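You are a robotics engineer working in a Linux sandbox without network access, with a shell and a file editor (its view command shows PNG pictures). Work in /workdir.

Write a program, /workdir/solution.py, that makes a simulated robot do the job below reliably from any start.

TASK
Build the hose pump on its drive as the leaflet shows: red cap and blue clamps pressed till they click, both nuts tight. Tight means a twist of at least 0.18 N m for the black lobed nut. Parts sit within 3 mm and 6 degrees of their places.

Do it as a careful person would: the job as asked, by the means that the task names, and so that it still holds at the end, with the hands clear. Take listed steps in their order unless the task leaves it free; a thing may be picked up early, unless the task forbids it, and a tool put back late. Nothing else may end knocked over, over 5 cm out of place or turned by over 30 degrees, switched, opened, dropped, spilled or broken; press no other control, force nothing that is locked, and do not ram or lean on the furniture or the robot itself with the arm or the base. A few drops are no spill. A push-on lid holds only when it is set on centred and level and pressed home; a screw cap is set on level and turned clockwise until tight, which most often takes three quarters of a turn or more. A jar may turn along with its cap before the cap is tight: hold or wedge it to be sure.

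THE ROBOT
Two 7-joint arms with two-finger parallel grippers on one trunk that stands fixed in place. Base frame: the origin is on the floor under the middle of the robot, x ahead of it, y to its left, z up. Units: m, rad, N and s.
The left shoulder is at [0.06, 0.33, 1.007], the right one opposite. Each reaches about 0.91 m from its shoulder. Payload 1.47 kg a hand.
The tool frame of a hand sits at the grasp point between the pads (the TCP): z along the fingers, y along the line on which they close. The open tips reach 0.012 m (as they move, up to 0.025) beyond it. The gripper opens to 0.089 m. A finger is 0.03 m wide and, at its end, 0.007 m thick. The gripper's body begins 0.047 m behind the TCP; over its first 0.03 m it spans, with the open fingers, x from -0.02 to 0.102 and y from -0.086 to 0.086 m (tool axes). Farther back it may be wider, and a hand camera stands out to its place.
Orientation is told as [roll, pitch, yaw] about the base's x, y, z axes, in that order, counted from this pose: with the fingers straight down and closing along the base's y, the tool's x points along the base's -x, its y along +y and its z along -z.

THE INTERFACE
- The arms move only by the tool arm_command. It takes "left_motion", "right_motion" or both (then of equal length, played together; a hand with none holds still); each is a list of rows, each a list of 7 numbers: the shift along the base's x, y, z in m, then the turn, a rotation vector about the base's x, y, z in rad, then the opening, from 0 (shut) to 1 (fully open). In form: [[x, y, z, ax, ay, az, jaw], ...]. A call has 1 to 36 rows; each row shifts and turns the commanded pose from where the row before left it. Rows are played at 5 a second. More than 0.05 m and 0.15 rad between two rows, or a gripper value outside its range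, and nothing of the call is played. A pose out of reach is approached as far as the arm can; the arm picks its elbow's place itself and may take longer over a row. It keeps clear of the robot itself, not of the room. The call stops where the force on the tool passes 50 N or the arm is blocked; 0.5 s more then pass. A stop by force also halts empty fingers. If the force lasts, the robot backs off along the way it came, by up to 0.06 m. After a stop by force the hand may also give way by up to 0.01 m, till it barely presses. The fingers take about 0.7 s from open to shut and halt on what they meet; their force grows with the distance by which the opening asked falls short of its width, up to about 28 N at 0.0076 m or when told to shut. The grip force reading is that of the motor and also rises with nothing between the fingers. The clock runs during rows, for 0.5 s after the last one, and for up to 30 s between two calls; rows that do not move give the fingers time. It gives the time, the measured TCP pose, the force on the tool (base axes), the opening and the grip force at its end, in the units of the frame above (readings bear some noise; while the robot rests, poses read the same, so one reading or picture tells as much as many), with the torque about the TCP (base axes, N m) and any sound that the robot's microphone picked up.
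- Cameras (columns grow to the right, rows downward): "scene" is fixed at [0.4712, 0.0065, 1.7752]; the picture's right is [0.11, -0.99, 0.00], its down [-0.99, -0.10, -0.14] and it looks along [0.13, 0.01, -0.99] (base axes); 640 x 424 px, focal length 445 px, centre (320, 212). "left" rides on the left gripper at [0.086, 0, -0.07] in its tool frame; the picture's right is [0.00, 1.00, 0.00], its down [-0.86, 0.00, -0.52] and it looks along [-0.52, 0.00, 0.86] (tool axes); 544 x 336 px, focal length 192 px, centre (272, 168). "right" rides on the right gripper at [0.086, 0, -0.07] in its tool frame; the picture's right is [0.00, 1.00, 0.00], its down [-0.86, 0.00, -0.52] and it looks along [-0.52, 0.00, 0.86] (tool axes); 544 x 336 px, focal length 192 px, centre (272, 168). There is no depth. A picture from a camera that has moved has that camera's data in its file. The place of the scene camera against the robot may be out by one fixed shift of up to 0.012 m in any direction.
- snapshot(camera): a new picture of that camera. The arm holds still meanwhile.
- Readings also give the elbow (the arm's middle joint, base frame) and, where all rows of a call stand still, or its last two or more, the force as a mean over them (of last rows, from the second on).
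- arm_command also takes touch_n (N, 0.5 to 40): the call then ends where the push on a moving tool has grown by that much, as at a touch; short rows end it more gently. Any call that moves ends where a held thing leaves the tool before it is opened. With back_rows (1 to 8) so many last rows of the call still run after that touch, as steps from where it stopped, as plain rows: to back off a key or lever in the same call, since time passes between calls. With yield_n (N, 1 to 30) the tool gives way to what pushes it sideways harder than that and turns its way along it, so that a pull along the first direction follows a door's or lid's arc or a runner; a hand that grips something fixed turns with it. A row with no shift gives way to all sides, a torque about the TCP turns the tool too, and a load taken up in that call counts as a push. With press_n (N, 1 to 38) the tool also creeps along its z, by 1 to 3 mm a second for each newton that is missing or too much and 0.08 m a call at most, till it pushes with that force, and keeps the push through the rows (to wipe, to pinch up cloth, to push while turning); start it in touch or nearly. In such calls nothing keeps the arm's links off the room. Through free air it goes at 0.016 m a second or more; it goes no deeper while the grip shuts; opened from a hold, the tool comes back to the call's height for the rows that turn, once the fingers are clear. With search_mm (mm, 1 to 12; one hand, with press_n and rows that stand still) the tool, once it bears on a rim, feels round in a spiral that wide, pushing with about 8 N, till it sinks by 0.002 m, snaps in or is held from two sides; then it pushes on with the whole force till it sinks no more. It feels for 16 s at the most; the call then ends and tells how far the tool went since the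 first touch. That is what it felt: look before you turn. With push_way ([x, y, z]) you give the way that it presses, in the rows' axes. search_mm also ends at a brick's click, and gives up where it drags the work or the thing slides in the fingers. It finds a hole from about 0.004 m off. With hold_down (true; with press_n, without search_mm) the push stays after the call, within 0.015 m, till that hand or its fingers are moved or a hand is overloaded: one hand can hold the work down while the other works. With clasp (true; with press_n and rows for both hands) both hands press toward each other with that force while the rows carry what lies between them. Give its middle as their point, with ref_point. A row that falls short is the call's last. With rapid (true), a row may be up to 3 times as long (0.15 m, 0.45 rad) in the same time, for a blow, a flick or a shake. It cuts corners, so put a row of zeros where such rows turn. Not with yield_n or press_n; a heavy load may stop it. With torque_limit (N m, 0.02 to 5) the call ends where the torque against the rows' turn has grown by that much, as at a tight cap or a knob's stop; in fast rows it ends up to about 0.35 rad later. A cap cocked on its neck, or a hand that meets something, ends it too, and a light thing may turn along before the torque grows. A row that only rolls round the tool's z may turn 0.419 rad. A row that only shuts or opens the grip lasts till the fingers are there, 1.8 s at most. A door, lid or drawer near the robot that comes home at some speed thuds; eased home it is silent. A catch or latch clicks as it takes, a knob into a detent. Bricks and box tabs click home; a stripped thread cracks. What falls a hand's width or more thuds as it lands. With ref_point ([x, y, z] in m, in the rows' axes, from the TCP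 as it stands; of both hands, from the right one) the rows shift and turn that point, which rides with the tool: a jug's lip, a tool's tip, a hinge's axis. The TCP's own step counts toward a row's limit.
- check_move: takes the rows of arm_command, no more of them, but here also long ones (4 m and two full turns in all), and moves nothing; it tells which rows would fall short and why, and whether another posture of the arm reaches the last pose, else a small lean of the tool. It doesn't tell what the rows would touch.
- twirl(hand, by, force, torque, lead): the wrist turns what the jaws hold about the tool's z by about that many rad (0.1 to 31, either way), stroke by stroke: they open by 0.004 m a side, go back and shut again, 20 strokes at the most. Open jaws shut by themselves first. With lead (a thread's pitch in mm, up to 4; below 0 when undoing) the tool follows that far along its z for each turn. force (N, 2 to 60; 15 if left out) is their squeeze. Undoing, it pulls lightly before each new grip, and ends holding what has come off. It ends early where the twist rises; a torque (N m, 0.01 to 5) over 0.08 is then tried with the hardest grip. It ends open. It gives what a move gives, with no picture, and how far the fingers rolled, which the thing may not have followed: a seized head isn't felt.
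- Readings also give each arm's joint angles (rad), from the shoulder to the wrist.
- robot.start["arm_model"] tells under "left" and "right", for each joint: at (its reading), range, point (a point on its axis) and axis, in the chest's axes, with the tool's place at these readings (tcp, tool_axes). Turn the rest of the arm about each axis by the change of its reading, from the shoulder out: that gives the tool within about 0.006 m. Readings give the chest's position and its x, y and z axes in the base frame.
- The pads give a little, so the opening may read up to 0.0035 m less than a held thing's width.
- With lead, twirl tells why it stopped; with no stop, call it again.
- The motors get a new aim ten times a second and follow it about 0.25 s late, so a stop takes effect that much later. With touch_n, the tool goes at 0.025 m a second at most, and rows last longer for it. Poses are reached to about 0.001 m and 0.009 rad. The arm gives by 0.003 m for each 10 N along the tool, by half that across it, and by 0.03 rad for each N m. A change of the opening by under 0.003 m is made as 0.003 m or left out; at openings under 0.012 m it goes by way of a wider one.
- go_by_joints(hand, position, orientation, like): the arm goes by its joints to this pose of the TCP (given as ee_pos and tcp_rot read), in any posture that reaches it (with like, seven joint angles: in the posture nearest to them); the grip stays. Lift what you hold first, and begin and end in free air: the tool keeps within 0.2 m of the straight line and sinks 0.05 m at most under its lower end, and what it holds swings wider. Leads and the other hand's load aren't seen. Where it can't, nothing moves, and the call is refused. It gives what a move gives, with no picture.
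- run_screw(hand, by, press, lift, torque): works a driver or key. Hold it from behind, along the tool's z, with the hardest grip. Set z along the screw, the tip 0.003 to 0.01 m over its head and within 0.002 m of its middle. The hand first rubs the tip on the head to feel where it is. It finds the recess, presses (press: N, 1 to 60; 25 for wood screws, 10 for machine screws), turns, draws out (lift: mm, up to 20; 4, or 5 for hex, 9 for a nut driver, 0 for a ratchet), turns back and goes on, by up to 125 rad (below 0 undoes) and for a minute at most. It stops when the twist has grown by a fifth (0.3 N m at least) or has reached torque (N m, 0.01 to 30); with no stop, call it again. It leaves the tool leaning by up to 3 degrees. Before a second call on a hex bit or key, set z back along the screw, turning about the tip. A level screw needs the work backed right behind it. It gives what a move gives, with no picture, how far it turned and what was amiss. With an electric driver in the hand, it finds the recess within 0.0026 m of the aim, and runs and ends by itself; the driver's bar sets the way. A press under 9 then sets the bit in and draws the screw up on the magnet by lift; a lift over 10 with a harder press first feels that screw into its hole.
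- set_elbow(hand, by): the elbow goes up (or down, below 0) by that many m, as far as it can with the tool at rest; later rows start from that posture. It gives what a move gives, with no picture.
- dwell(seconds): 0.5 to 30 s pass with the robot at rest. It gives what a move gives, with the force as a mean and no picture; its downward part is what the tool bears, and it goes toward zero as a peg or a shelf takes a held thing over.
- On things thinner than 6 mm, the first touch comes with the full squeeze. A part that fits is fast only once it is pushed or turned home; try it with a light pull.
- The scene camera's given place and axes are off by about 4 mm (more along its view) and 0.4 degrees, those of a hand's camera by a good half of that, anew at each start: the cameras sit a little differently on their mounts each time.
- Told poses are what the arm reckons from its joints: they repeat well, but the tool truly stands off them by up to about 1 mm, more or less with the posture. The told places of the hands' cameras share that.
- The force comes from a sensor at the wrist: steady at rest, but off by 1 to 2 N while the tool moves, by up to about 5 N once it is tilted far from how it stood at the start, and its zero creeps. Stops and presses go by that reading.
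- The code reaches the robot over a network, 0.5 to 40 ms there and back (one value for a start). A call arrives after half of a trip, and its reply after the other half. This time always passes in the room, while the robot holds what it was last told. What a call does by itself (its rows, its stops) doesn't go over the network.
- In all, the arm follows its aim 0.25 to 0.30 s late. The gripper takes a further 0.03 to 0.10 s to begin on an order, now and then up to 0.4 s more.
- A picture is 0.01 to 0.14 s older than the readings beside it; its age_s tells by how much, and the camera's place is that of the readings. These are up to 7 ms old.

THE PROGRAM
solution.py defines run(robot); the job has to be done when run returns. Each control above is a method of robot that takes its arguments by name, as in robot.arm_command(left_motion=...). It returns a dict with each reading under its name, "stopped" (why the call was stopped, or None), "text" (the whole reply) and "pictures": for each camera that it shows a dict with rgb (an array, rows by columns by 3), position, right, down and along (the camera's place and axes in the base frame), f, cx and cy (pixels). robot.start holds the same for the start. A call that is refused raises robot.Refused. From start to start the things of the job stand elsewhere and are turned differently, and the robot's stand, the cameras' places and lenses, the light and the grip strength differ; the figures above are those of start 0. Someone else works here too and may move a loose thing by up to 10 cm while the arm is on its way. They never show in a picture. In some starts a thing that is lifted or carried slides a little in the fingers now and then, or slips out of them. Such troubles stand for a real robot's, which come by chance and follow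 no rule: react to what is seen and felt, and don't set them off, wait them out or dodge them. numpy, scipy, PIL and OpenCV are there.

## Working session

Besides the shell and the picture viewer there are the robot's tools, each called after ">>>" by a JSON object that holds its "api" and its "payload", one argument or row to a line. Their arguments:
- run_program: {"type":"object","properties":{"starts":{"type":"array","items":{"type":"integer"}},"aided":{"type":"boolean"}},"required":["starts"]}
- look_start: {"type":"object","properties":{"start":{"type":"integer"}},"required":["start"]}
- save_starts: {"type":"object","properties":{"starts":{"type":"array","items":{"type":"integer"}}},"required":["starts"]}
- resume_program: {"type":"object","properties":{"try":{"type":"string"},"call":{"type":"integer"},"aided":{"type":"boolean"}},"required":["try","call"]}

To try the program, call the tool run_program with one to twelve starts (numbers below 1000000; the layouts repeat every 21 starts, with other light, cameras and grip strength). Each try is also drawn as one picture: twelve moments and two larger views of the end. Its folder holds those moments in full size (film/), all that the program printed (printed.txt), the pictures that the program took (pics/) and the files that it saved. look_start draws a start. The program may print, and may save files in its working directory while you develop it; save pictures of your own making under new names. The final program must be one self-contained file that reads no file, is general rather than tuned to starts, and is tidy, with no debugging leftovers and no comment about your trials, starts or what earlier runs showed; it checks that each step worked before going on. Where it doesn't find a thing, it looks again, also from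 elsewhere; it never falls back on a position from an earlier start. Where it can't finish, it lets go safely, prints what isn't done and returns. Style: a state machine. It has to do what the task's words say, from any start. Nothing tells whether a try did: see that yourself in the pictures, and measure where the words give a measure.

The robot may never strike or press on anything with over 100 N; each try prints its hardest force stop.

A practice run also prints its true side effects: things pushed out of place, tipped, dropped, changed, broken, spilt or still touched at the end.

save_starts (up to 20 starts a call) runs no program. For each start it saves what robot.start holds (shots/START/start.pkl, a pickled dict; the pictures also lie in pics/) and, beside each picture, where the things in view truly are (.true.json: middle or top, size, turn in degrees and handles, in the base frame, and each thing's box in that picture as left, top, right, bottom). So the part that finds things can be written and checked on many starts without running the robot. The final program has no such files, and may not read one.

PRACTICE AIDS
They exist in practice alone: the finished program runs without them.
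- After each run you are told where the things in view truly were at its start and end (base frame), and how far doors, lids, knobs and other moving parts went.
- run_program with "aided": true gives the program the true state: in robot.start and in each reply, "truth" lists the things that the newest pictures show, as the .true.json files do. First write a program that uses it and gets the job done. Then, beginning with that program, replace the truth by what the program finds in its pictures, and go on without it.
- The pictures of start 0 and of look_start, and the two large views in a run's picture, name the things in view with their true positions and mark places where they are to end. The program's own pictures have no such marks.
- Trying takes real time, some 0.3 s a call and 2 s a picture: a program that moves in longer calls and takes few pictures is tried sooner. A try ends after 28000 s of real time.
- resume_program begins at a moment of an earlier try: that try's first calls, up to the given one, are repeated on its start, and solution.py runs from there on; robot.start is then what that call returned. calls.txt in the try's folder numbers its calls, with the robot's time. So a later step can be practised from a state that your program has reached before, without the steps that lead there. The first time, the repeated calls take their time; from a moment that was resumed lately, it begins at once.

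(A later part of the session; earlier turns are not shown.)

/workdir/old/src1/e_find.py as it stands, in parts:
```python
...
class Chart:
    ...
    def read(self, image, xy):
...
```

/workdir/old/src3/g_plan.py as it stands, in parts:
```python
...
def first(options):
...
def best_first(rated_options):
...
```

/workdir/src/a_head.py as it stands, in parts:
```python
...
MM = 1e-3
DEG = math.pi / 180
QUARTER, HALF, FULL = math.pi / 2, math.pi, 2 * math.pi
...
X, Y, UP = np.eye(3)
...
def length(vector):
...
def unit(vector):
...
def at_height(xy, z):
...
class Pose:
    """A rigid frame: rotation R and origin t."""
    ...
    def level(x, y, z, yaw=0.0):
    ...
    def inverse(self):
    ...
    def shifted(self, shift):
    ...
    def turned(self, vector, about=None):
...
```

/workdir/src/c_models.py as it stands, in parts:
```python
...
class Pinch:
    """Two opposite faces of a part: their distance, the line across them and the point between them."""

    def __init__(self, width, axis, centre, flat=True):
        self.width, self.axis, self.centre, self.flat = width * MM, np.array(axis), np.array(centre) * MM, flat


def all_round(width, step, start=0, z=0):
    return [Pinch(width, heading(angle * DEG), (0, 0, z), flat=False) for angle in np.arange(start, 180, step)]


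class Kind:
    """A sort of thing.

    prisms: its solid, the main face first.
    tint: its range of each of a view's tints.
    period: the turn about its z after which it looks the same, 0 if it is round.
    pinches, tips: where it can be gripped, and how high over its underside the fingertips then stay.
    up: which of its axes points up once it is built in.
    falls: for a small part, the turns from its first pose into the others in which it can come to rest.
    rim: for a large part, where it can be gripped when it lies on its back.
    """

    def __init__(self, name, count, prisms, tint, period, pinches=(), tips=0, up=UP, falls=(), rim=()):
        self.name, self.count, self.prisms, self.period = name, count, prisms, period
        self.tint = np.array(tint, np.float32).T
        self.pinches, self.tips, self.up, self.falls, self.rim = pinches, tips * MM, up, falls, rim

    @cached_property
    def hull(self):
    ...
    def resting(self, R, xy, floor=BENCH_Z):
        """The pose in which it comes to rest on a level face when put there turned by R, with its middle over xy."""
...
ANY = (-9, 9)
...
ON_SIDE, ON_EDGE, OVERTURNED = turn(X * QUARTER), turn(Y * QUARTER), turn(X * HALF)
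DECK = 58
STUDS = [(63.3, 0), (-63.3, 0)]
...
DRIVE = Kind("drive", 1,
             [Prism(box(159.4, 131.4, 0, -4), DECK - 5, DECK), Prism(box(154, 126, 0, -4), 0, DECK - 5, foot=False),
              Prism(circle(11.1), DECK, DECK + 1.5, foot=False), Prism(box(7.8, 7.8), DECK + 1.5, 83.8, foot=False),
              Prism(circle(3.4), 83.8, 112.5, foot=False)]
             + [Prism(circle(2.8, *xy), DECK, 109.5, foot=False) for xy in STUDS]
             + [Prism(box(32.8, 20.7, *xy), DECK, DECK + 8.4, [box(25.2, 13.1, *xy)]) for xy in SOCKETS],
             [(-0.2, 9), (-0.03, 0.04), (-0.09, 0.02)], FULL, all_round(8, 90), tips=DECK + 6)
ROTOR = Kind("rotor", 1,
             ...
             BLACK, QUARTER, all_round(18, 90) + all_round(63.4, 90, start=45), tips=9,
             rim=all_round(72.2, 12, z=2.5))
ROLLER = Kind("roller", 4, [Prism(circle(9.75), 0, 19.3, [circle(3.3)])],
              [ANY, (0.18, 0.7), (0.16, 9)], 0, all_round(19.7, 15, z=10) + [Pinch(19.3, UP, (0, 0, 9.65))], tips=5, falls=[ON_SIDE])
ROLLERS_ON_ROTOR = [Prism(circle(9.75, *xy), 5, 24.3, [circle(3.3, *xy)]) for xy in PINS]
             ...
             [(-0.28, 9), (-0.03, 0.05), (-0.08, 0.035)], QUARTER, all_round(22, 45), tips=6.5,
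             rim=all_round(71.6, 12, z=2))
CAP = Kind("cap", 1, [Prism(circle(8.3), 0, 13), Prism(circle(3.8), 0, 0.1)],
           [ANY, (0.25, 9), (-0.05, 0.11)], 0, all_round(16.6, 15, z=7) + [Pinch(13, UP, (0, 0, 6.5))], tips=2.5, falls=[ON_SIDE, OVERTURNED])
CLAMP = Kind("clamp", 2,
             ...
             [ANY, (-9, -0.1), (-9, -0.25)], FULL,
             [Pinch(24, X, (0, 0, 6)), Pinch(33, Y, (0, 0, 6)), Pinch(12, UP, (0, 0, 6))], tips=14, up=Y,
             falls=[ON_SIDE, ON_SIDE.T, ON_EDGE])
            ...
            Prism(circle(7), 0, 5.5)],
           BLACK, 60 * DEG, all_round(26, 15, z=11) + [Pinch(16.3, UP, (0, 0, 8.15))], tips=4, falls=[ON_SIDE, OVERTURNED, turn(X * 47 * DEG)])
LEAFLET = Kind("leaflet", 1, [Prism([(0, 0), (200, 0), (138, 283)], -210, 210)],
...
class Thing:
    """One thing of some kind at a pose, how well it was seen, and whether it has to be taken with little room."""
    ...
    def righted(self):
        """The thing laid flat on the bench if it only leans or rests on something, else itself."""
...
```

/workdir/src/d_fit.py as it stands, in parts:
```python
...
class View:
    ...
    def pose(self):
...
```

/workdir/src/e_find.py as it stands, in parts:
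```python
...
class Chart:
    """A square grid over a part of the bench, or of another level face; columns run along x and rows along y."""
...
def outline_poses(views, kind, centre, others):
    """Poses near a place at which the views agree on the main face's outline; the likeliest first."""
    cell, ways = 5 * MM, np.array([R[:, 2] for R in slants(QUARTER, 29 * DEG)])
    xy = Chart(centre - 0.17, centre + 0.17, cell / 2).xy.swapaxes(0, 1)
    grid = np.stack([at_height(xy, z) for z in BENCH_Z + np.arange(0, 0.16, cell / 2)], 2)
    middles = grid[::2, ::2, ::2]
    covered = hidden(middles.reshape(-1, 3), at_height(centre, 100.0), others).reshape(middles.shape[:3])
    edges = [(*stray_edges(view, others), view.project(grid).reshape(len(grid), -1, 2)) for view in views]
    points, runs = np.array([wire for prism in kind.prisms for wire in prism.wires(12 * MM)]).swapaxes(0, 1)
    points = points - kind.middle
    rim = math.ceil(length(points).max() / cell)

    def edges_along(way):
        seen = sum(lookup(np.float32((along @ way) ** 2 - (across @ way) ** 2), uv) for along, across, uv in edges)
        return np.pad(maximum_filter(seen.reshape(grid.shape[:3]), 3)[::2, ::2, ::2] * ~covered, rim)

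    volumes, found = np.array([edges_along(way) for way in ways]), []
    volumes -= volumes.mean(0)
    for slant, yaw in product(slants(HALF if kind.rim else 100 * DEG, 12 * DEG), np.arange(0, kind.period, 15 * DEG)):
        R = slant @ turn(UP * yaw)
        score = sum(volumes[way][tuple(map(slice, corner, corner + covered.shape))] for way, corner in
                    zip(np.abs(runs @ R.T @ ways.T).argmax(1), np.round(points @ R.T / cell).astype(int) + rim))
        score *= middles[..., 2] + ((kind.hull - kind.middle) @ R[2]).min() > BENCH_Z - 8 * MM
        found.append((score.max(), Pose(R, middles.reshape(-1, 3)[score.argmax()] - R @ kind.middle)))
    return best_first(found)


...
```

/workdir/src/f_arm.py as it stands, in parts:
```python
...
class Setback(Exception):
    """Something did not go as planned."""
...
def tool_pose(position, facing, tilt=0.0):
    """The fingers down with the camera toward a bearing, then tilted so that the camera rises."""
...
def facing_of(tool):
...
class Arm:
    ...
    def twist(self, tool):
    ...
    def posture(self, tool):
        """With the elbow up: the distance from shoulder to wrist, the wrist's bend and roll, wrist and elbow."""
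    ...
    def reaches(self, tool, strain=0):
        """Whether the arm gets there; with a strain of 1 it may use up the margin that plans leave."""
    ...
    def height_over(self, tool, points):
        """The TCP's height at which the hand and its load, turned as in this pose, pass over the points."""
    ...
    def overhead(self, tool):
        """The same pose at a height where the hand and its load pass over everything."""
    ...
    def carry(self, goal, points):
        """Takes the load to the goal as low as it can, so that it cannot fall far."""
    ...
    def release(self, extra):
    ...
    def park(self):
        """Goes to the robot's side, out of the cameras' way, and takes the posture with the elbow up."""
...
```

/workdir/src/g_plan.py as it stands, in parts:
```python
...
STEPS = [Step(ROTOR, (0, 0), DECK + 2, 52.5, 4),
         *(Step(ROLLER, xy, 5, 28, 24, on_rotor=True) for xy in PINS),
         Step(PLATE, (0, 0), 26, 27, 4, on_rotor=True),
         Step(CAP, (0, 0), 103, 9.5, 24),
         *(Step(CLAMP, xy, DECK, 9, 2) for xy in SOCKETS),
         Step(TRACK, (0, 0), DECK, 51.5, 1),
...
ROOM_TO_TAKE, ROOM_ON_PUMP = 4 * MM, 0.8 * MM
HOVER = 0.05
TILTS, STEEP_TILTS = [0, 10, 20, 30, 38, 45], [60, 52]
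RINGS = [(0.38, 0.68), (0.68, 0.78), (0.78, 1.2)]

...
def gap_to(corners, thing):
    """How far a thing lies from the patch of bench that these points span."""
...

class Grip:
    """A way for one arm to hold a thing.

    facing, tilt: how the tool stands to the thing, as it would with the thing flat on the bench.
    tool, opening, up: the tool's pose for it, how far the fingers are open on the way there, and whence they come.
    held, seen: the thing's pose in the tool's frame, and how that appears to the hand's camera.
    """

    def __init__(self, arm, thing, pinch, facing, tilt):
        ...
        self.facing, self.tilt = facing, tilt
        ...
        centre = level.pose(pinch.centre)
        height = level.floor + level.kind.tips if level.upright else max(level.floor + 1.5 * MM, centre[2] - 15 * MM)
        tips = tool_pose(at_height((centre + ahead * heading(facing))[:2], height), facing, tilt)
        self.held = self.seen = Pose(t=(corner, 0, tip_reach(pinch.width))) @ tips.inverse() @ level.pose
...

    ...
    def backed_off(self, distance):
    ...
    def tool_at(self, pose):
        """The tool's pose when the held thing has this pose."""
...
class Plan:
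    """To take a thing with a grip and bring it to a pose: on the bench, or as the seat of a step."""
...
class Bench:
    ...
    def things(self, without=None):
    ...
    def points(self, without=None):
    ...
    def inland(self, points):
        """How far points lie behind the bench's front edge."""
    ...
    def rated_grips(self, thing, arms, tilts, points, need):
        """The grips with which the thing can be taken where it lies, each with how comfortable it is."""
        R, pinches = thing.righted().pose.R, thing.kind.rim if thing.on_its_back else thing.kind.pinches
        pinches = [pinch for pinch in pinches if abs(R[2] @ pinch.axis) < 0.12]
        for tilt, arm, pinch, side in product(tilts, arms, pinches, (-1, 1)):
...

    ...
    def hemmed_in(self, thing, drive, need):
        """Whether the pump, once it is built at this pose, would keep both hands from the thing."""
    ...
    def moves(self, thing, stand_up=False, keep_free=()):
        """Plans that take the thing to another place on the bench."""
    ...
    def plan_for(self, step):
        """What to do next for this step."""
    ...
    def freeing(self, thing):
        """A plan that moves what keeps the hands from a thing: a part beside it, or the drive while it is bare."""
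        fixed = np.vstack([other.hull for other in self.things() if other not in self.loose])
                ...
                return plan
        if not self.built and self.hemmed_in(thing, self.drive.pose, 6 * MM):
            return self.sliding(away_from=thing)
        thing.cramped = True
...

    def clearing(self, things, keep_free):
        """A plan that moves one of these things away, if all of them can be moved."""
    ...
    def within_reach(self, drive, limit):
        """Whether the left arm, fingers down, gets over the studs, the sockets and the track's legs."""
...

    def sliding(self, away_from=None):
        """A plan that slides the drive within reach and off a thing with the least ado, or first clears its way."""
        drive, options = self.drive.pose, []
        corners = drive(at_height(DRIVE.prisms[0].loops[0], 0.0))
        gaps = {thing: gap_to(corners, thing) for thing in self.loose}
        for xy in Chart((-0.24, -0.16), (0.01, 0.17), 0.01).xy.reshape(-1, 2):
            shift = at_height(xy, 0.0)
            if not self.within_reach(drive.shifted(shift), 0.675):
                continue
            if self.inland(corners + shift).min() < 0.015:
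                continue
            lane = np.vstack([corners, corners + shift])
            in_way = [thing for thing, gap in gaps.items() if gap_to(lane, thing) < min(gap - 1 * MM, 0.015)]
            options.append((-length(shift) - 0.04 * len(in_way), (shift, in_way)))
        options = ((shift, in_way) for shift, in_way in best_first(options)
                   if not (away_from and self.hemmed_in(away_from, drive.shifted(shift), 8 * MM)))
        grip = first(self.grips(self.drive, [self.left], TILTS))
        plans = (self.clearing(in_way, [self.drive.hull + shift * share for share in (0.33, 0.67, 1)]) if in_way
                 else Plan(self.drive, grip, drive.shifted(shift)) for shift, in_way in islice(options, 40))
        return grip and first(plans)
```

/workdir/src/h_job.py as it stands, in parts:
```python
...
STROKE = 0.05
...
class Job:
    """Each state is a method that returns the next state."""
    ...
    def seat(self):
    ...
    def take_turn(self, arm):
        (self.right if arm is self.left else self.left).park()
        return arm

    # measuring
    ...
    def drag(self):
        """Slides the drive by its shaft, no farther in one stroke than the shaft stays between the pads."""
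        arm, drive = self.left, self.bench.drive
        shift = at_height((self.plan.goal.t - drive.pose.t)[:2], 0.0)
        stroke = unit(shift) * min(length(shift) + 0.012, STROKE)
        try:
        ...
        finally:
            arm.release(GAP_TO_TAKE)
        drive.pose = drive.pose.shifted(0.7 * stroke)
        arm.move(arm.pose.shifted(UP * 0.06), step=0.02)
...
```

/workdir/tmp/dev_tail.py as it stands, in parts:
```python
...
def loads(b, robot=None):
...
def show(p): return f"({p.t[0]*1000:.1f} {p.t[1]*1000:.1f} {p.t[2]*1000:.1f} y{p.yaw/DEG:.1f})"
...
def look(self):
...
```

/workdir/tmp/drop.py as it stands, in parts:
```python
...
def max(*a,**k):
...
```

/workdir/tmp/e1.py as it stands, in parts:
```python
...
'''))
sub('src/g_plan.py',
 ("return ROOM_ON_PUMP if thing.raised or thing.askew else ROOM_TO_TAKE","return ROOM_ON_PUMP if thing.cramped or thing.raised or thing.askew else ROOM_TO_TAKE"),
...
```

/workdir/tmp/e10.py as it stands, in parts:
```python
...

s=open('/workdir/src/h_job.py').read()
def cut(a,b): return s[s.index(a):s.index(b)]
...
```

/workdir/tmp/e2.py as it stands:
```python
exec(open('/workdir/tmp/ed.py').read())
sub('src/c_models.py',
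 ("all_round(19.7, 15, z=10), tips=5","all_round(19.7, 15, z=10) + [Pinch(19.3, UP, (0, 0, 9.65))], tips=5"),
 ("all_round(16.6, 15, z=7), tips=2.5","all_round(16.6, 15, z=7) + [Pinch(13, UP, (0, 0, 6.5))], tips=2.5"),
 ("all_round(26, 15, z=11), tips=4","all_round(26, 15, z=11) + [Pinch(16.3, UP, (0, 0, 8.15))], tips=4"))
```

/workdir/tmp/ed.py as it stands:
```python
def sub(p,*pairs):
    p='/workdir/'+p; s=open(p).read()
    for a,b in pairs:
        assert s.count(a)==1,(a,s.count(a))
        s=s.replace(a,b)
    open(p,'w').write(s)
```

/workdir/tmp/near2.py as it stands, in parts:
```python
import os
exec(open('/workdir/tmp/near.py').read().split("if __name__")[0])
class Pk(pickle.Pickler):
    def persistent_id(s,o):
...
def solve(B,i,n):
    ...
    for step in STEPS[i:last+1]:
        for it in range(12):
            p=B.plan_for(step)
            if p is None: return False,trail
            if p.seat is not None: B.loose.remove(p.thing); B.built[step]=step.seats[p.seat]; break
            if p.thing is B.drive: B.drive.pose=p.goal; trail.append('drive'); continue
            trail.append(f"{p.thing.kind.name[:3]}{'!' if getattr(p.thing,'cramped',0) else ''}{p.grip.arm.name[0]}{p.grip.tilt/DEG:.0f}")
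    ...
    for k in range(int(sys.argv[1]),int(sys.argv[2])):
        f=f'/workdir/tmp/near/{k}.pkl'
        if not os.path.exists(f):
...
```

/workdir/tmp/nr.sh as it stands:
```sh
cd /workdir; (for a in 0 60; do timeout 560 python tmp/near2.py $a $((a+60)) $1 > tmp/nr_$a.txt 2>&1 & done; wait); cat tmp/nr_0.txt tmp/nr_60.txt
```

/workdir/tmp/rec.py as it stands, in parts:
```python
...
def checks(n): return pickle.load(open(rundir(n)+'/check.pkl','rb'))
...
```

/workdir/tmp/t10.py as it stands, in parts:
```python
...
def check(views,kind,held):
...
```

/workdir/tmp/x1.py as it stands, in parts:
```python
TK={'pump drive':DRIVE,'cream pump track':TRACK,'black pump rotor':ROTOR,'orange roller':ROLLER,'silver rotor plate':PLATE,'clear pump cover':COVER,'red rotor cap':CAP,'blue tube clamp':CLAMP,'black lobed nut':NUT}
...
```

```bash
cd /workdir; cp old/src12/c_models.py old/src12/g_plan.py src/; python tmp/e2.py; cat > tmp/e3.py <<'E'
exec(open('/workdir/tmp/ed.py').read())
sub('src/c_models.py',
 ('''    """Two opposite faces of a part: their distance, the line across them and the point between them."""

    def __init__(self, width, axis, centre, flat=True):
        self.width, self.axis, self.centre, self.flat = width * MM, np.array(axis), np.array(centre) * MM, flat
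''','''    """Two opposite faces of a part: their distance, the line across them and the point between them.

    lift: how much higher than elsewhere on this part the fingertips stay.
    """

    def __init__(self, width, axis, centre, flat=True, lift=0):
        self.width, self.axis, self.centre = width * MM, np.array(axis), np.array(centre) * MM
        self.flat, self.lift = flat, lift * MM
'''),
 ("    rim: for a large part, where it can be gripped when it lies on its back.\n","    spare: where a large part is gripped when it lies on its back, and the drive when it is built on.\n"),
 ("up=UP, falls=(), rim=()):","up=UP, falls=(), spare=()):"),
 ("self.falls, self.rim = pinches, tips * MM, up, falls, rim","self.falls, self.spare = pinches, tips * MM, up, falls, spare"),
 ("FULL, all_round(8, 90), tips=DECK + 6)","FULL, all_round(8, 90), tips=DECK + 6,\n             spare=[Pinch(5.6, axis, (*xy, 0), flat=False, lift=39.5) for xy in STUDS for axis in (X, Y)])"),
 ("rim=all_round(72.2","spare=all_round(72.2"),("rim=all_round(71.6","spare=all_round(71.6"),
 ("""              [ANY, (0.18, 0.7), (0.16, 9)], 0, all_round(19.7, 15, z=10) + [Pinch(19.3, UP, (0, 0, 9.65))], tips=5, falls=[ON_SIDE])""",
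  """              [ANY, (0.18, 0.7), (0.16, 9)], 0, all_round(19.7, 15, z=10) + by_ends(19.3), tips=5, falls=[ON_SIDE])"""),
 ("all_round(16.6, 15, z=7) + [Pinch(13, UP, (0, 0, 6.5))], tips=2.5, falls","all_round(16.6, 15, z=7) + by_ends(13), tips=2.5,\n           falls"),
 ("all_round(26, 15, z=11) + [Pinch(16.3, UP, (0, 0, 8.15))], tips=4, falls","all_round(26, 15, z=11) + by_ends(16.3), tips=4,\n           falls"),
 ("[Pinch(24, X, (0, 0, 6)), Pinch(33, Y, (0, 0, 6)), Pinch(12, UP, (0, 0, 6))]","[Pinch(24, X, (0, 0, 6)), Pinch(33, Y, (0, 0, 6))] + by_ends(12)"),
 ('''class Kind:''','''def by_ends(height):
    return [Pinch(height, UP, (0, 0, height / 2))]


class Kind:'''))
sub('src/e_find.py',("HALF if kind.rim else","HALF if kind.spare else"))
sub('src/g_plan.py',
 ("        height = level.floor + level.kind.tips if level.upright else max(level.floor + 1.5 * MM, centre[2] - 15 * MM)\n",
  "        height = level.floor + level.kind.tips + pinch.lift\n        if not level.upright:\n            height = max(level.floor + 1.5 * MM, centre[2] - 15 * MM)\n"),
 ('''        R, pinches = thing.righted().pose.R, thing.kind.rim if thing.on_its_back else thing.kind.pinches
''','''        covered = thing.on_its_back or (thing is self.drive and self.built)
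        R, pinches = thing.righted().pose.R, thing.kind.spare if covered else thing.kind.pinches
'''),
 ('''class Grip:''','''def dragged(drive, point, shift):
    """The drive's pose once this point of it has been pulled along; its friction makes the rest trail behind."""
    for part in [shift / 4] * 4:
        lever = drive.R @ point
        drive = drive.turned(np.cross(lever, part) / (lever @ lever + FRICTION_RADIUS ** 2), drive(point)).shifted(part)
    return drive


class Grip:'''),
 ("HOVER = 0.05\n","HOVER = 0.05\nFRICTION_RADIUS = 0.07\n"),
 ("a part beside it, or the drive while it is bare.","a part beside it, or the drive."),
 ("        if not self.built and self.hemmed_in(thing, self.drive.pose, 6 * MM):\n            return self.sliding","        if not thing.raised and self.hemmed_in(thing, self.drive.pose, 6 * MM):\n            return self.sliding"))
s=open('/workdir/src/g_plan.py').read()
i=s.index('    def sliding(')
s=s[:i]+'''    def sliding(self, away_from=None):
        """A plan that slides the drive within reach and off a thing with the least ado, or first clears its way."""
        drive, corners, options = self.drive.pose, at_height(DRIVE.prisms[0].loops[0], 0.0), []
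        gaps = {thing: gap_to(drive(corners), thing) for thing in self.loose}
        grips = self.grips(self.drive, [self.left], [0] if self.built else TILTS)
        best_at_each = {tuple(grip.pinch.centre): grip for grip in reversed(grips)}.values()
        for grip, xy in product(best_at_each, Chart((-0.24, -0.16), (0.01, 0.17), 0.01).xy.reshape(-1, 2)):
            way = [dragged(drive, grip.pinch.centre, at_height(xy * share, 0.0)) for share in (0, 0.33, 0.67, 1)]
            if not self.within_reach(way[-1], 0.675) or self.inland(way[-1](corners)).min() < 0.015:
                continue
            lane = np.vstack([pose(corners) for pose in way])
            in_way = [thing for thing, gap in gaps.items() if gap_to(lane, thing) < min(gap - 1 * MM, 0.015)]
            if away_from not in in_way:
                options.append((-length(xy) - 0.04 * len(in_way), (grip, way, in_way)))
        options = ((grip, way, in_way) for grip, way, in_way in best_first(options)
                   if not (away_from and self.hemmed_in(away_from, way[-1], 8 * MM)))
        return first(self.clearing(in_way, [pose(DRIVE.hull) for pose in way[1:]]) if in_way
                     else Plan(self.drive, grip, way[-1]) for grip, way, in_way in islice(options, 40))


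'''
open('/workdir/src/g_plan.py','w').write(s)
sub('src/h_job.py',
 ('''        """Slides the drive by its shaft, no farther in one stroke than the shaft stays between the pads."""
        arm, drive = self.left, self.bench.drive
        shift = at_height((self.plan.goal.t - drive.pose.t)[:2], 0.0)
''','''        """Slides the drive by its shaft or a stud, no farther in one stroke than that stays between the pads."""
        arm, drive, point = self.left, self.bench.drive, self.plan.grip.pinch.centre
        shift = at_height((self.plan.goal(point) - drive.pose(point))[:2], 0.0)
'''),
 ("drive.pose = drive.pose.shifted(0.7 * stroke)","drive.pose = dragged(drive.pose, point, 0.7 * stroke)"))
sub('tmp/near2.py',("B.drive.pose=p.goal; trail.append('drive')","c=p.grip.pinch.centre; sh=p.goal(c)-B.drive.pose(c); B.drive.pose=dragged(B.drive.pose,c,unit(sh)*min(length(sh)+.012,STROKE)*.75); trail.append(f'D{length(sh)*1000:.0f}')"),("for it in range(12):\n            p=B.plan_for(step)\n            if p is None: return","for it in range(20):\n            p=B.plan_for(step)\n            if p is None: return"))
E
python tmp/e3.py; tail -5 old/src12/g_plan.py | cat -A | cut -c1-60; sed -i 's/timeout 560/timeout 3000/' tmp/nr.sh; bash tmp/nr.sh v | grep -v "True.*s$" | cut -c1-170
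```

```text
        plans = (self.clearing(in_way, [self.drive.hull + sh
                 else Plan(self.drive, grip, drive.shifted(s
        return grip and first(plans)$
$
$
0 True nut gap 28 lean 90 far 621 [-117.   -8.   11.] 1s nutr0 nutl52 nutl52
2 True nut gap 7 lean 90 far 537 [95. 59. 11.] 1s nutr0 nutl60 nutl52
3 True nut gap 18 lean 0 far 457 [ 69. -98.   8.] 0s nutr0
4 True clamp gap 16 lean 0 far 547 [-43. -93.  16.] 6s tral0 D140 clar60
5 True clamp gap 16 lean 90 far 735 [-9. 92. 12.] 7s D76 D41 clal10 clal52
6 True cap gap 29 lean 0 far 735 [114.  52.   7.] 0s capr60
7 True nut gap 1 lean 47 far 703 [89.  6. 11.] 2s D58 D20 nutl0 nutl52
8 True clamp gap 16 lean 0 far 722 [-106.   46.   16.] 1s D36 clal20
9 True roller gap 11 lean 0 far 596 [  8. -88.  10.] 0s roll60
10 True clamp gap 28 lean 0 far 667 [ -19. -108.   16.] 0s clar20
11 True roller gap 5 lean 0 far 691 [-91. -42.  10.] 5s D45
12 True clamp gap 22 lean 180 far 615 [ 2. 93. 16.] 0s clal60 clar52 clar0 clar52
13 False nut gap 7 lean 90 far 702 [93. 14. 11.] 1s
14 True roller gap 22 lean 90 far 699 [-112.  -28.    9.] 0s rolr10 roll60 rolr52
15 True nut gap 24 lean 180 far 722 [47. 95.  8.] 7s D50 nutl10 nutr52 nutl0 nutl52
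16 True cap gap 23 lean 0 far 729 [ 67. -98.   7.] 0s capr20
17 True clamp gap 12 lean 90 far 515 [103.  10.  12.] 0s clal60
18 False nut gap 19 lean 47 far 529 [108.  45.  11.] 1s
19 True clamp gap 2 lean 0 far 543 [-46.  74.  16.] 2s clar0 clal52 D20
20 True nut gap 27 lean 90 far 685 [114.  -8.  11.] 1s nutr52 nutr52
21 True roller gap 17 lean 90 far 707 [-52.  88.   9.] 0s rolr10 rolr60 rolr52
22 True clamp gap 4 lean 90 far 706 [-25. -89.   6.] 5s D58 D22 clal0 clar52
23 True roller gap 24 lean 0 far 581 [ -57. -101.   10.] 1s roll10 rolr0
25 True cap gap 10 lean 0 far 668 [ 95. -24.   7.] 5s D20
26 True nut gap 23 lean 180 far 751 [-13.  94.   8.] 9s D76 nutl10 nutl52 nutl0 nutl52
27 True roller gap 2 lean 0 far 704 [ 89. -21.  10.] 12s rolr30 rolr0 D45
28 True clamp gap 5 lean 90 far 611 [-20. -84.  12.] 3s clal20 clar52 D45 clal60 clar60
29 True nut gap 28 lean 180 far 507 [  96. -101.    8.] 0s nutl52 nutl52
30 True roller gap 30 lean 90 far 700 [106.  90.   9.] 1s rolr0 roll0 roll52
31 True cap gap 25 lean 180 far 658 [ -68. -100.    7.] 0s capl52 capl0 capl52
32 True nut gap 4 lean 180 far 724 [-93. -36.   8.] 10s nutr0 D58 D20 nutr60 nutr0 nutl52
33 True nut gap 10 lean 90 far 618 [-15. -91.  11.] 1s nutr0 nutr60 nutr52
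34 True roller gap 28 lean 0 far 738 [-115.  -73.   10.] 1s roll10 rolr10
35 True roller gap 7 lean 0 far 703 [46. 76. 10.] 6s rolr0 D28
37 True roller gap 18 lean 90 far 545 [72. 87.  9.] 0s rolr52 roll52
38 True roller gap 21 lean 0 far 504 [ 91. -94.  10.] 0s rolr0
39 True nut gap 10 lean 47 far 621 [37. 83. 11.] 4s D94 D58 D22 nutl20 nutl52
40 True clamp gap 4 lean 0 far 599 [ 65. -80.  16.] 5s clar0 clal52 tral0 D40
41 False clamp gap 18 lean 90 far 732 [-100.   54.   12.] 1s clar0 clar52
42 True roller gap 19 lean 90 far 578 [108.  16.   9.] 0s roll20 roll52
43 True cap gap 17 lean 90 far 590 [-17.  85.   8.] 0s capr52 capr52
44 True clamp gap 27 lean 90 far 529 [-117.  -90.    6.] 0s clal10 clar52
45 True nut gap 27 lean 180 far 725 [-72.  98.   8.] 1s nutl10 nutl52 nutl0 nutl52
46 True cap gap 3 lean 90 far 653 [-88.   1.   8.] 2s D32 capl38 capl52
47 True roller gap 16 lean 90 far 648 [ 21. -94.   9.] 1s rolr30 rolr0 rolr60 rolr52
48 True roller gap 26 lean 0 far 648 [ -59. -103.   10.] 0s rolr0
49 True roller gap 24 lean 90 far 732 [-115.  -14.    9.] 2s roll30 D40 roll10 roll60
50 False nut gap 10 lean 47 far 726 [101.  -7.  11.] 1s
51 True roller gap 25 lean 0 far 718 [-77.  93.  10.] 0s roll10
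52 True nut gap 24 lean 47 far 505 [114.  64.  11.] 0s nutl52 nutl52
53 False clamp gap 1 lean 90 far 696 [90. 53.  6.] 2s
54 True roller gap 12 lean 90 far 588 [103.  -6.   9.] 1s rolr10 D28 roll38 roll52
55 True nut gap 10 lean 90 far 709 [50. 81. 11.] 2s D36 nutl0 nutl52
56 True roller gap 1 lean 0 far 677 [ 20. -78.  10.] 7s D30
57 True roller gap 16 lean 90 far 599 [ 36. -96.   9.] 0s roll60 roll52
59 True nut gap 26 lean 47 far 556 [-109.  -86.   11.] 1s nutr0 nutr60
bad 5 of 60
60 True roller gap 12 lean 0 far 630 [ 98. -61.  10.] 1s rolr10 rolr10 rolr0
61 False roller gap 22 lean 90 far 701 [-112.  -48.    9.] 1s
62 True cap gap 3 lean 90 far 672 [ 83. -76.   8.] 1s D20 capl0 capl52
64 True cap gap 10 lean 90 far 573 [  2. -84.   8.] 0s capr60
65 True roller gap 23 lean 90 far 554 [  -6. -101.    9.] 1s rolr0 rolr10 rolr30 roll52
66 True nut gap 14 lean 47 far 646 [-105.   -6.   11.] 0s nutl60 nutl52
67 True nut gap 21 lean 90 far 505 [-111.  -15.   11.] 1s nutr20 nutl60 nutl60
68 True cap gap 23 lean 90 far 707 [-110.  -39.    8.] 2s D28 capl0 capl52
69 True roller gap 16 lean 90 far 594 [  9. -95.   9.] 0s roll30 roll60
70 True clamp gap 12 lean 90 far 734 [ 67. -96.   6.] 2s clal0 clar52 D45 clal10 clar52
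72 True nut gap 1 lean 180 far 624 [ 22. -81.   8.] 6s D51 nutl30 nutl52 nutl0 nutl60
73 True nut gap 2 lean 90 far 583 [-47. -78.  11.] 1s nutr0 D30 nutr52
74 True roller gap 22 lean 90 far 580 [-79.  95.   9.] 1s rolr10 capl0 rolr60
75 True clamp gap 18 lean 90 far 510 [ -49. -104.    6.] 4s clal0 clal52 nutl0 D60 clal10 clal52
76 True clamp gap 11 lean 90 far 547 [-95. -18.  12.] 0s clar52 clar52 clar0 clar52
77 True roller gap 27 lean 90 far 677 [-59.  99.   9.] 0s roll52 rolr52
78 True clamp gap 11 lean 90 far 735 [-104.   69.    6.] 2s D28 clal10 clar52
79 True roller gap 25 lean 0 far 487 [-112.   55.   10.] 1s rolr20 rolr0
80 True nut gap 18 lean 47 far 758 [101.  77.  11.] 1s D36 nutl52
81 True roller gap 20 lean 0 far 645 [23. 89. 10.] 1s rolr0 rolr0 rolr10
82 True clamp gap 13 lean 90 far 554 [110.  40.   6.] 0s clal30 clal52
83 True clamp gap 14 lean 180 far 493 [87. 78. 16.] 0s clal60 clal0 clar52
84 True clamp gap 18 lean 0 far 565 [-108.  -54.   16.] 0s clal20 clal52
85 True clamp gap 18 lean 180 far 559 [ -3. -97.  16.] 0s clar60 clal52
86 True nut gap 18 lean 180 far 558 [-36. -97.   8.] 0s nutr60 nutl60
87 True clamp gap 15 lean 180 far 724 [101. -82.  16.] 1s clar52 D14 clar52 clal0 clar52
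88 True cap gap 14 lean 90 far 718 [-93.  75.   8.] 2s D28 capl10 capr52
89 True nut gap 27 lean 180 far 610 [60. 98.  8.] 1s nutr0 nutr52 nutr0 nutl52
90 True clamp gap 10 lean 180 far 729 [100. -19.  16.] 4s clal0 clar52 D63 D32 clal10 clal52 clal0 clal52
91 True clamp gap 23 lean 180 far 514 [ 78. -97.  16.] 0s clal52 clal52
92 True cap gap 29 lean 0 far 728 [-110.   75.    7.] 0s capl10
93 True nut gap 20 lean 90 far 500 [-107.   43.   11.] 0s nutr60
94 True roller gap 29 lean 0 far 706 [  27. -106.   10.] 0s rolr10
95 True cap gap 21 lean 180 far 711 [25. 88.  7.] 1s capl0 capl52 capl0 capl52
96 True nut gap 30 lean 90 far 577 [-16. 101.  11.] 1s nutr0 nutl52 nutl52
97 True roller gap 22 lean 90 far 513 [112. -47.   9.] 0s rolr60 rolr52
98 True roller gap 3 lean 90 far 693 [-93. -47.   9.] 2s D36 roll0 roll52
99 True nut gap 12 lean 180 far 641 [-11. -91.   8.] 1s nutr60 nutl0 nutr52
100 True clamp gap 10 lean 0 far 730 [-1. 81. 16.] 5s nutr0 D51 clal10
101 True roller gap 9 lean 90 far 549 [ 35. -89.   9.] 0s rolr10 roll60
102 True roller gap 10 lean 0 far 623 [ 97. -27.  10.] 2s D14
104 True clamp gap 6 lean 0 far 674 [-92.  53.  16.] 1s D22
105 True roller gap 3 lean 0 far 663 [ 90. -26.  10.] 6s rolr10 D20
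106 True cap gap 17 lean 90 far 579 [ 51. -92.   8.] 0s capr60 capl52
107 True roller gap 29 lean 90 far 498 [-115.   76.    9.] 1s rolr30 rolr0 roll0 roll52
108 True roller gap 10 lean 90 far 524 [99. 35.  9.] 1s rolr0 rolr60 roll52
109 True cap gap 19 lean 90 far 705 [-101.  -77.    8.] 0s capl0 capl52
110 True clamp gap 23 lean 90 far 607 [11. 96. 12.] 0s clal0 clar52 tral0 clal60 clal52
111 True cap gap 13 lean 0 far 516 [ 98. -12.   7.] 0s capr52
112 True roller gap 21 lean 90 far 508 [112.  61.   9.] 0s roll52
113 False roller gap 1 lean 90 far 691 [86. 53.  9.] 2s rolr0
114 True roller gap 5 lean 90 far 614 [-92.  61.   9.] 1s rolr10 roll0 roll52
115 True clamp gap 6 lean 0 far 541 [ 20. -85.  16.] 7s clal0 clal52 tral0 D80 D40
116 True roller gap 28 lean 90 far 501 [-99.  90.   9.] 0s rolr0 rolr0 roll52
117 True roller gap 17 lean 90 far 512 [107.  -4.   9.] 0s roll60 roll52
118 True roller gap 8 lean 90 far 694 [-94. -53.   9.] 2s D30 roll0 roll52
119 True roller gap 13 lean 90 far 666 [84. 84.  9.] 0s roll0 roll52
bad 2 of 60
```

```bash
cd /workdir; cat > tmp/c3.py <<'E'
import os
exec(open('/workdir/tmp/near2.py').read().split("\nif __name__")[0].replace('''.split("if __name__")''','''.split("if __na"+"me__")'''))
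for k in map(int,sys.argv[1:]):
    B,i,n,g=loads(open(f'/workdir/tmp/near/{k}.pkl','rb').read()); ok,trail=solve(B,i,n)
    ts=[t for t in B.loose if t.kind is n.kind]; print(k,ok,trail,len(ts),'drive',show(B.drive.pose),'thing',show(n.pose))
    for t in ts:
        print('  hemmed',B.hemmed_in(t,B.drive.pose,6*MM),'grips',[(g.arm.name[0],round(g.tilt/DEG)) for g in B.grips(t,B.arms,TILTS+STEEP_TILTS)][:6],'moves',len(list(islice(B.moves(t),60))),'studs',[(g.pinch.centre[0]>0) for g in B.grips(B.drive,[B.left],[0])],
          'near',sorted((round(gap_to(B.drive.hull,o)*1000),o.kind.name) for o in B.loose)[:3],'inland',round(B.inland(B.drive.hull).min()*1000))
E
python tmp/c3.py 13 18 41 50 53 61 113
```

```text
13 False [] 1 drive (641.5 140.0 740.0 y-9.0) thing (727.6 139.8 751.4 y89.4)
  hemmed True grips [] moves 0 studs [np.False_, np.False_, np.False_] near [(1, 'nut')] inland 30
18 False [] 1 drive (634.7 112.7 740.0 y176.0) thing (525.4 69.6 744.9 y-161.7)
  hemmed True grips [] moves 0 studs [np.False_, np.False_, np.False_] near [(15, 'nut')] inland 70
41 False ['clar0', 'clar52'] 1 drive (630.4 92.7 740.0 y-175.0) thing (741.1 48.0 751.9 y-175.9)
  hemmed True grips [] moves 0 studs [np.False_, np.True_, np.True_, np.False_, np.False_, np.True_, np.True_] near [(1, 'clamp'), (76, 'track'), (105, 'cover')] inland 19
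50 False [] 1 drive (674.2 188.9 740.0 y12.0) thing (775.6 209.1 744.9 y-9.6)
  hemmed True grips [] moves 0 studs [np.False_, np.False_, np.False_, np.False_] near [(8, 'nut')] inland 156
53 False [] 1 drive (641.5 140.0 740.0 y-9.0) thing (739.1 178.1 739.8 y171.0)
  hemmed True grips [] moves 0 studs [np.True_, np.False_, np.False_, np.True_, np.True_, np.False_] near [(-9, 'clamp'), (72, 'track'), (172, 'cover')] inland 30
61 False [] 1 drive (630.4 92.7 740.0 y-175.0) thing (729.9 155.1 749.4 y56.7)
  hemmed True grips [] moves 0 studs [np.False_, np.True_, np.True_, np.False_, np.False_, np.True_, np.True_] near [(23, 'roller'), (76, 'track'), (105, 'cover')] inland 19
113 False ['rolr0'] 1 drive (641.5 140.0 740.0 y-9.0) thing (727.7 172.4 749.4 y133.8)
  hemmed True grips [] moves 0 studs [np.True_, np.False_, np.False_, np.True_, np.True_, np.False_] near [(-4, 'roller'), (72, 'track'), (73, 'clamp')] inland 30
```

```bash
cd /workdir; (timeout 560 python tmp/mc.py j 0 30 > tmp/mcj.txt 2>&1 & timeout 560 python tmp/mc.py r 0 24 > tmp/mcr.txt 2>&1; wait); cat tmp/mcj.txt tmp/mcr.txt; grep -v go_by runs/053_start223/log.txt | grep -B6 -A14 "out of reach" | cut -c1-330
```

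```text
j bad 0 of 30
r 13 13 0 0.0 rotor:FAIL roller:FAIL roller:FAIL roller:FAIL roller:FAIL plate:FAIL cap:FAIL clamp:FAIL clamp:FAIL track:FAIL cover:FAIL nut:FAIL nut:FAIL
r bad 1 of 24
      off seat [[-0.01 -0.3   8.  ] [ 0.06 -0.15  0.29]]
   [477] 1028s l 5 {'press_n': 12, 'search_mm': 3} p=[646.2 134.6 871.4] F=[-0.6  1.7 -0.1] Tz=0.01 w=16.8 the left tool went since the first touch: [-0.0009, 0.0001, -0.0012] | heard: snap | stopped in row 5 (left hand): it sank and bears again, or is held from two sides; the commanded pose is now the measured one
      off seat [[-1.01 -0.3   0.3 ] [-0.17 -1.73 -0.04]]
#152 call 478 t=1029 press 
#153 call 478 t=1029 leave 
#155 call 479 t=1033 approach clamp (590.9 582.4 739.8 y28.4) left tilt 52 twist -88 -> (590.0 574.0 758.5 y180.0)
Setback: the left arm was stopped: out of reach.
#156 call 480 t=1038 recover 
#157 call 481 t=1039 survey 
#158 call 484 t=1048 measure_drive 
#159 call 488 t=1059 retrace 
#160 call 488 t=1059 take_stock 
#161 call 488 t=1059 search 
#163 call 488 t=1059 approach clamp (590.6 582.6 739.8 y28.2) left tilt 52 twist -89 -> (590.0 574.0 758.5 y180.0)
   [490] 1070s l set_elbow {'hand': 'left', 'by': 0.14919589379596387} p=[584.3 594.  916. ] F=[ 0.3  1.8 -2.5] Tz=-0.10 w=40.4 
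      refine (590.1 580.2 739.8 y29.2) 0.66 TRUE[-0.2 -0.3  0.2] tilt 90
#164 call 495 t=1076 grasp 
   [497] 1083s l 11 {'touch_n': 6} p=[583.3 592.6 769.3] F=[-0.2  2.5 -2.6] Tz=-0.07 w=40.4 
      noted [ 2.06 -0.35 -1.15] [-0.02 -0.14  0.67] elbow short 8 [-1.04  0.9   0.38  1.54  0.65  1.11 -2.23]
#165 call 499 t=1084 set_down 
   [502] 1093s l dwell {'seconds': 2} p=[586.2 599.3 802.6] F=[-1.   2.1 -1. ] Tz=-0.01 w=32.4 
```

```bash
cd /workdir; sed -n 476,492p runs/053_start223/calls.txt | cut -c1-250; python - <<'E'
exec(open('/workdir/tmp/rec.py').read())
C=checks((53,223))
for k in (155,156):
    j=loads(C[k][2]); a=j.left
    print(C[k][:2],show(a.pose),'tilt',(HALF-a.pose.lean)/DEG,'twist',a.twist(a.pose)/DEG,'joints',a.joints,'elbow',a.elbow,'model',a.posture(a.pose)[:3],a.posture(a.pose)[-1])
j=loads(C[155][2]); a=j.left; g=j.plan.grip; goal=g.backed_off(HOVER); print(show(goal),a.posture(goal)[:3],a.twist(goal)/DEG)
for p in (a.overhead(goal),a.overhead(tool_pose(a.overhead(goal).t,facing_of(goal)))): print(show(p),a.posture(p)[:3])
import pickle
st=pickle.load(open('/workdir/shots/0/start.pkl','rb')); print(st['arm_model']['left']['range'])
E
```

```text
476 1021.2 s arm_command
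477 1027.8 s arm_command
478 1029.0 s arm_command
479 1033.3 s arm_command
480 1038.1 s arm_command
481 1039.3 s arm_command
482 1045.8 s arm_command
483 1048.4 s go_by_joints
484 1048.5 s snapshot
485 1057.1 s arm_command
486 1057.2 s snapshot
487 1059.1 s arm_command
488 1059.1 s snapshot
489 1068.4 s arm_command
490 1070.3 s set_elbow
491 1072.0 s arm_command
492 1074.0 s arm_command
(479, 'approach') (646.9 134.8 931.6 y-23.0) tilt 1.6615776058795098 twist -4.6039076294947945 joints [-2.234 -0.663  2.316  1.435  0.506  1.232 -0.368] elbow [0.2188, 0.19, 1.2159] model (np.float64(0.5615080580406908), 1.3687490504823998, 0.08161627103869638) [0.2399 0.2704 1.2366]
(480, 'recover') (584.1 593.7 914.5 y-61.7) tilt 43.946605927687905 twist -88.18585459869219 joints [-3.058 -1.258  1.574  1.491  1.801  2.168 -2.309] elbow [0.3419, 0.359, 1.097] model (np.float64(0.5423095503399508), 1.494611537302368, 1.9639947126369977) [0.2068 0.4663 1.2273]
(584.0 595.0 818.7 y-61.6) (np.float64(0.544923539013388), 1.4504937631784751, 2.136397250086209) -88.45258862639184
(584.0 595.0 915.0 y-61.6) (np.float64(0.5487234376979733), 1.572084838424391, 2.012511425405609)
(584.0 595.0 915.0 y-61.6) (np.float64(0.5341274628533254), 1.3156790959679923, 1.5437889034426262)
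[[-3.05433, 3.05433], [-2.02458, 2.05949], [-3.05433, 3.05433], [-0.05236, 3.15905], [-3.05433, 3.05433], [-1.65806, 3.10669], [-3.05433, 3.05433]]
```

```bash
cd /workdir; python - <<'E'
exec(open('/workdir/tmp/rec.py').read())
import os
J=[]
for d in sorted(glob.glob('/workdir/runs/053_*')+glob.glob('/workdir/runs/047_*')):
    if not os.path.exists(d+'/check.pkl'): continue
    C=pickle.load(open(d+'/check.pkl','rb')); row=[]
    for n,name,b in C:
        if name in ('approach','grasp','insert'):
            j=loads(b); a=j.plan.grip.arm; J.append((name,a.side,*a.joints))
            if name=='approach' and abs(a.joints[0])>1.7: row.append((a.name[0],j.plan.thing.kind.name,round(a.joints[0],1),round(a.joints[2],1)))
    print(d[-12:],row)
for nm in ('approach','grasp','insert'):
  for side in (1,-1):
    A=np.array([j[2:] for j in J if j[0]==nm and j[1]==side])
    if len(A): print(nm,side,len(A),'\n',np.percentile(A,[0,5,50,95,100],axis=0).round(1))
E
```

```text
047_start201 []
047_start202 []
047_start203 []
047_start204 []
047_start205 [('l', 'track', np.float64(-1.9), np.float64(2.1))]
047_start206 []
047_start207 []
047_start208 []
047_start209 []
047_start210 [('l', 'plate', np.float64(-2.4), np.float64(2.2))]
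047_start211 [('l', 'plate', np.float64(-2.2), np.float64(2.4))]
047_start212 [('l', 'clamp', np.float64(-2.4), np.float64(2.2)), ('l', 'track', np.float64(-2.5), np.float64(2.4))]
053_start213 [('l', 'cap', np.float64(-1.9), np.float64(2.4))]
053_start214 []
053_start216 []
053_start217 []
053_start218 []
053_start219 [('l', 'roller', np.float64(-2.3), np.float64(2.5)), ('l', 'roller', np.float64(-2.4), np.float64(2.5))]
053_start220 [('l', 'track', np.float64(-2.3), np.float64(2.4)), ('l', 'nut', np.float64(-2.0), np.float64(2.4))]
053_start221 []
053_start222 [('r', 'nut', np.float64(-1.8), np.float64(2.6))]
053_start223 [('l', 'clamp', np.float64(-2.2), np.float64(2.3))]
053_start224 []
053_start260 []
approach 1 483 
 [[-2.5 -1.  -1.   0.7 -1.4  0.4 -2.7]
 [-1.3 -0.3 -0.2  1.  -0.8  0.8 -1.2]
 [-0.2  0.6  0.3  1.5 -0.2  1.2  0.1]
 [ 0.4  1.   1.2  2.2  0.2  1.4  1.1]
 [ 1.3  1.4  2.5  2.5  1.1  1.6  1.9]]
approach -1 134 
 [[-1.8 -1.1 -0.4  1.1 -1.7  0.5 -1.1]
 [-1.3 -0.3 -0.1  1.6 -0.2  1.  -0. ]
 [-1.3 -0.3  0.   2.2  0.   1.2 -0. ]
 [-0.3  0.7  0.6  2.2  0.   1.2  0.6]
 [ 0.7  1.   2.6  2.2  0.8  1.6  2.3]]
grasp 1 445 
 [[-2.8 -1.2 -1.   0.7 -1.9  0.2 -2.6]
 [-1.9 -0.9 -0.2  1.  -0.9  0.6 -1.9]
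 [-0.   0.7  0.4  1.5 -0.3  1.   0.2]
 [ 0.5  1.1  2.4  2.3  0.7  1.3  1.5]
 [ 1.2  1.2  2.6  2.6  1.9  1.5  2.9]]
grasp -1 115 
 [[-2.4 -1.2 -0.8  0.8 -1.9 -0.7 -2.6]
 [-1.8 -0.9  0.2  1.  -1.   0.3 -2.3]
 [-0.   0.8  0.5  1.5 -0.3  0.9  0.2]
 [ 0.3  1.1  2.4  2.1  1.2  1.4  2.1]
 [ 1.3  1.2  2.6  2.4  1.7  1.8  2.5]]
insert 1 216 
 [[-2.6 -1.1 -0.8  0.8 -1.   0.9 -2.2]
 [-2.3 -0.9 -0.2  1.1 -0.9  1.  -1.3]
 [-0.2  0.7  0.5  1.5 -0.3  1.1  0.1]
 [ 0.4  1.   2.3  1.8  0.6  1.4  1.5]
 [ 0.8  1.1  2.6  2.1  0.9  1.5  2.1]]
```

```bash
cd /workdir; cat > tmp/e4.py <<'E'
exec(open('/workdir/tmp/ed.py').read())
sub('src/h_job.py',
 ('''        (self.right if arm is self.left else self.left).park()
        return arm
''','''        """Parks the other arm, and this one too if its shoulder has wound itself toward the joints' limits."""
        (self.right if arm is self.left else self.left).park()
        if abs(arm.joints[2]) > 2:
            arm.park()
        return arm
'''))
E
python tmp/e4.py; cp tmp/x1.py tmp/x9.py; cat >> tmp/x9.py <<'E'

# practice only: lets go of small parts beside the drive, to exercise the recovery
import random
DROPS={}
_al=Job.align
def al(self):
    rob,b,arm,grip=self.robot,self.bench,self.left,self.plan.grip
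    if not DROPS:
        rng=random.Random(5+int(rob.start['left_ee_pos'][0]*1e4)+int(rob.start['right_ee_pos'][1]*1e4))
        for i in [rng.choice((1,2,3,4)),rng.choice((3,4,6)),rng.choice((7,8)),rng.choice((11,12))]: DROPS[i]=rng.random()
        DROPS[-1]=None; print('DROPS',DROPS)
    i=STEPS.index(self.step)
    if not DROPS.get(i): return _al(self)
    rng=random.Random(DROPS.pop(i)); corners=b.drive.pose(at_height(DRIVE.prisms[0].loops[0],0.)); best=None
    for _ in range(4000):
        xy=b.drive.pose.t[:2]+[rng.uniform(-.13,.13),rng.uniform(-.13,.13)]
        t=Thing(grip.kind,grip.kind.resting(self.seat.R,xy))
        if not 3*MM<gap_to(corners,t)<10*MM or b.inland(t.middle)<0.06 or any(length((o.middle-t.middle)[:2])<o.kind.radius+.025 for o in b.loose): continue
        tool=grip.tool_at(t.pose).turned(UP*rng.uniform(-3,3),t.middle)
        z=arm.height_over(tool,b.points())
        tool=Pose(tool.R,at_height(tool.t[:2],z))
        if arm.reaches(tool) and (z<0.86 or _>2000): best=tool; break
    if best is None: return _al(self)
    arm.carry(best,b.points()); kind=grip.kind
    arm.release(8*MM); rob.dwell(seconds=2); arm.look()
    known=[t.middle for t in b.things() if t.kind is kind]
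    print('      fell',kind.name,[(t['centre'],np.round(b.drive.pose.inverse()(t['centre'])*1000),t['tilt']) for t in rob.truth or [] if TK.get(t['name']) is kind and all(length(m-t['centre'])>.012 for m in known)])
    raise Setback(f'let go {kind.name[:3]}')
al.__name__='align'; Job.align=al
E
python tmp/build.py --extra tmp/x9.py; cp -r src old/src13
```

```text
2242 lines
```

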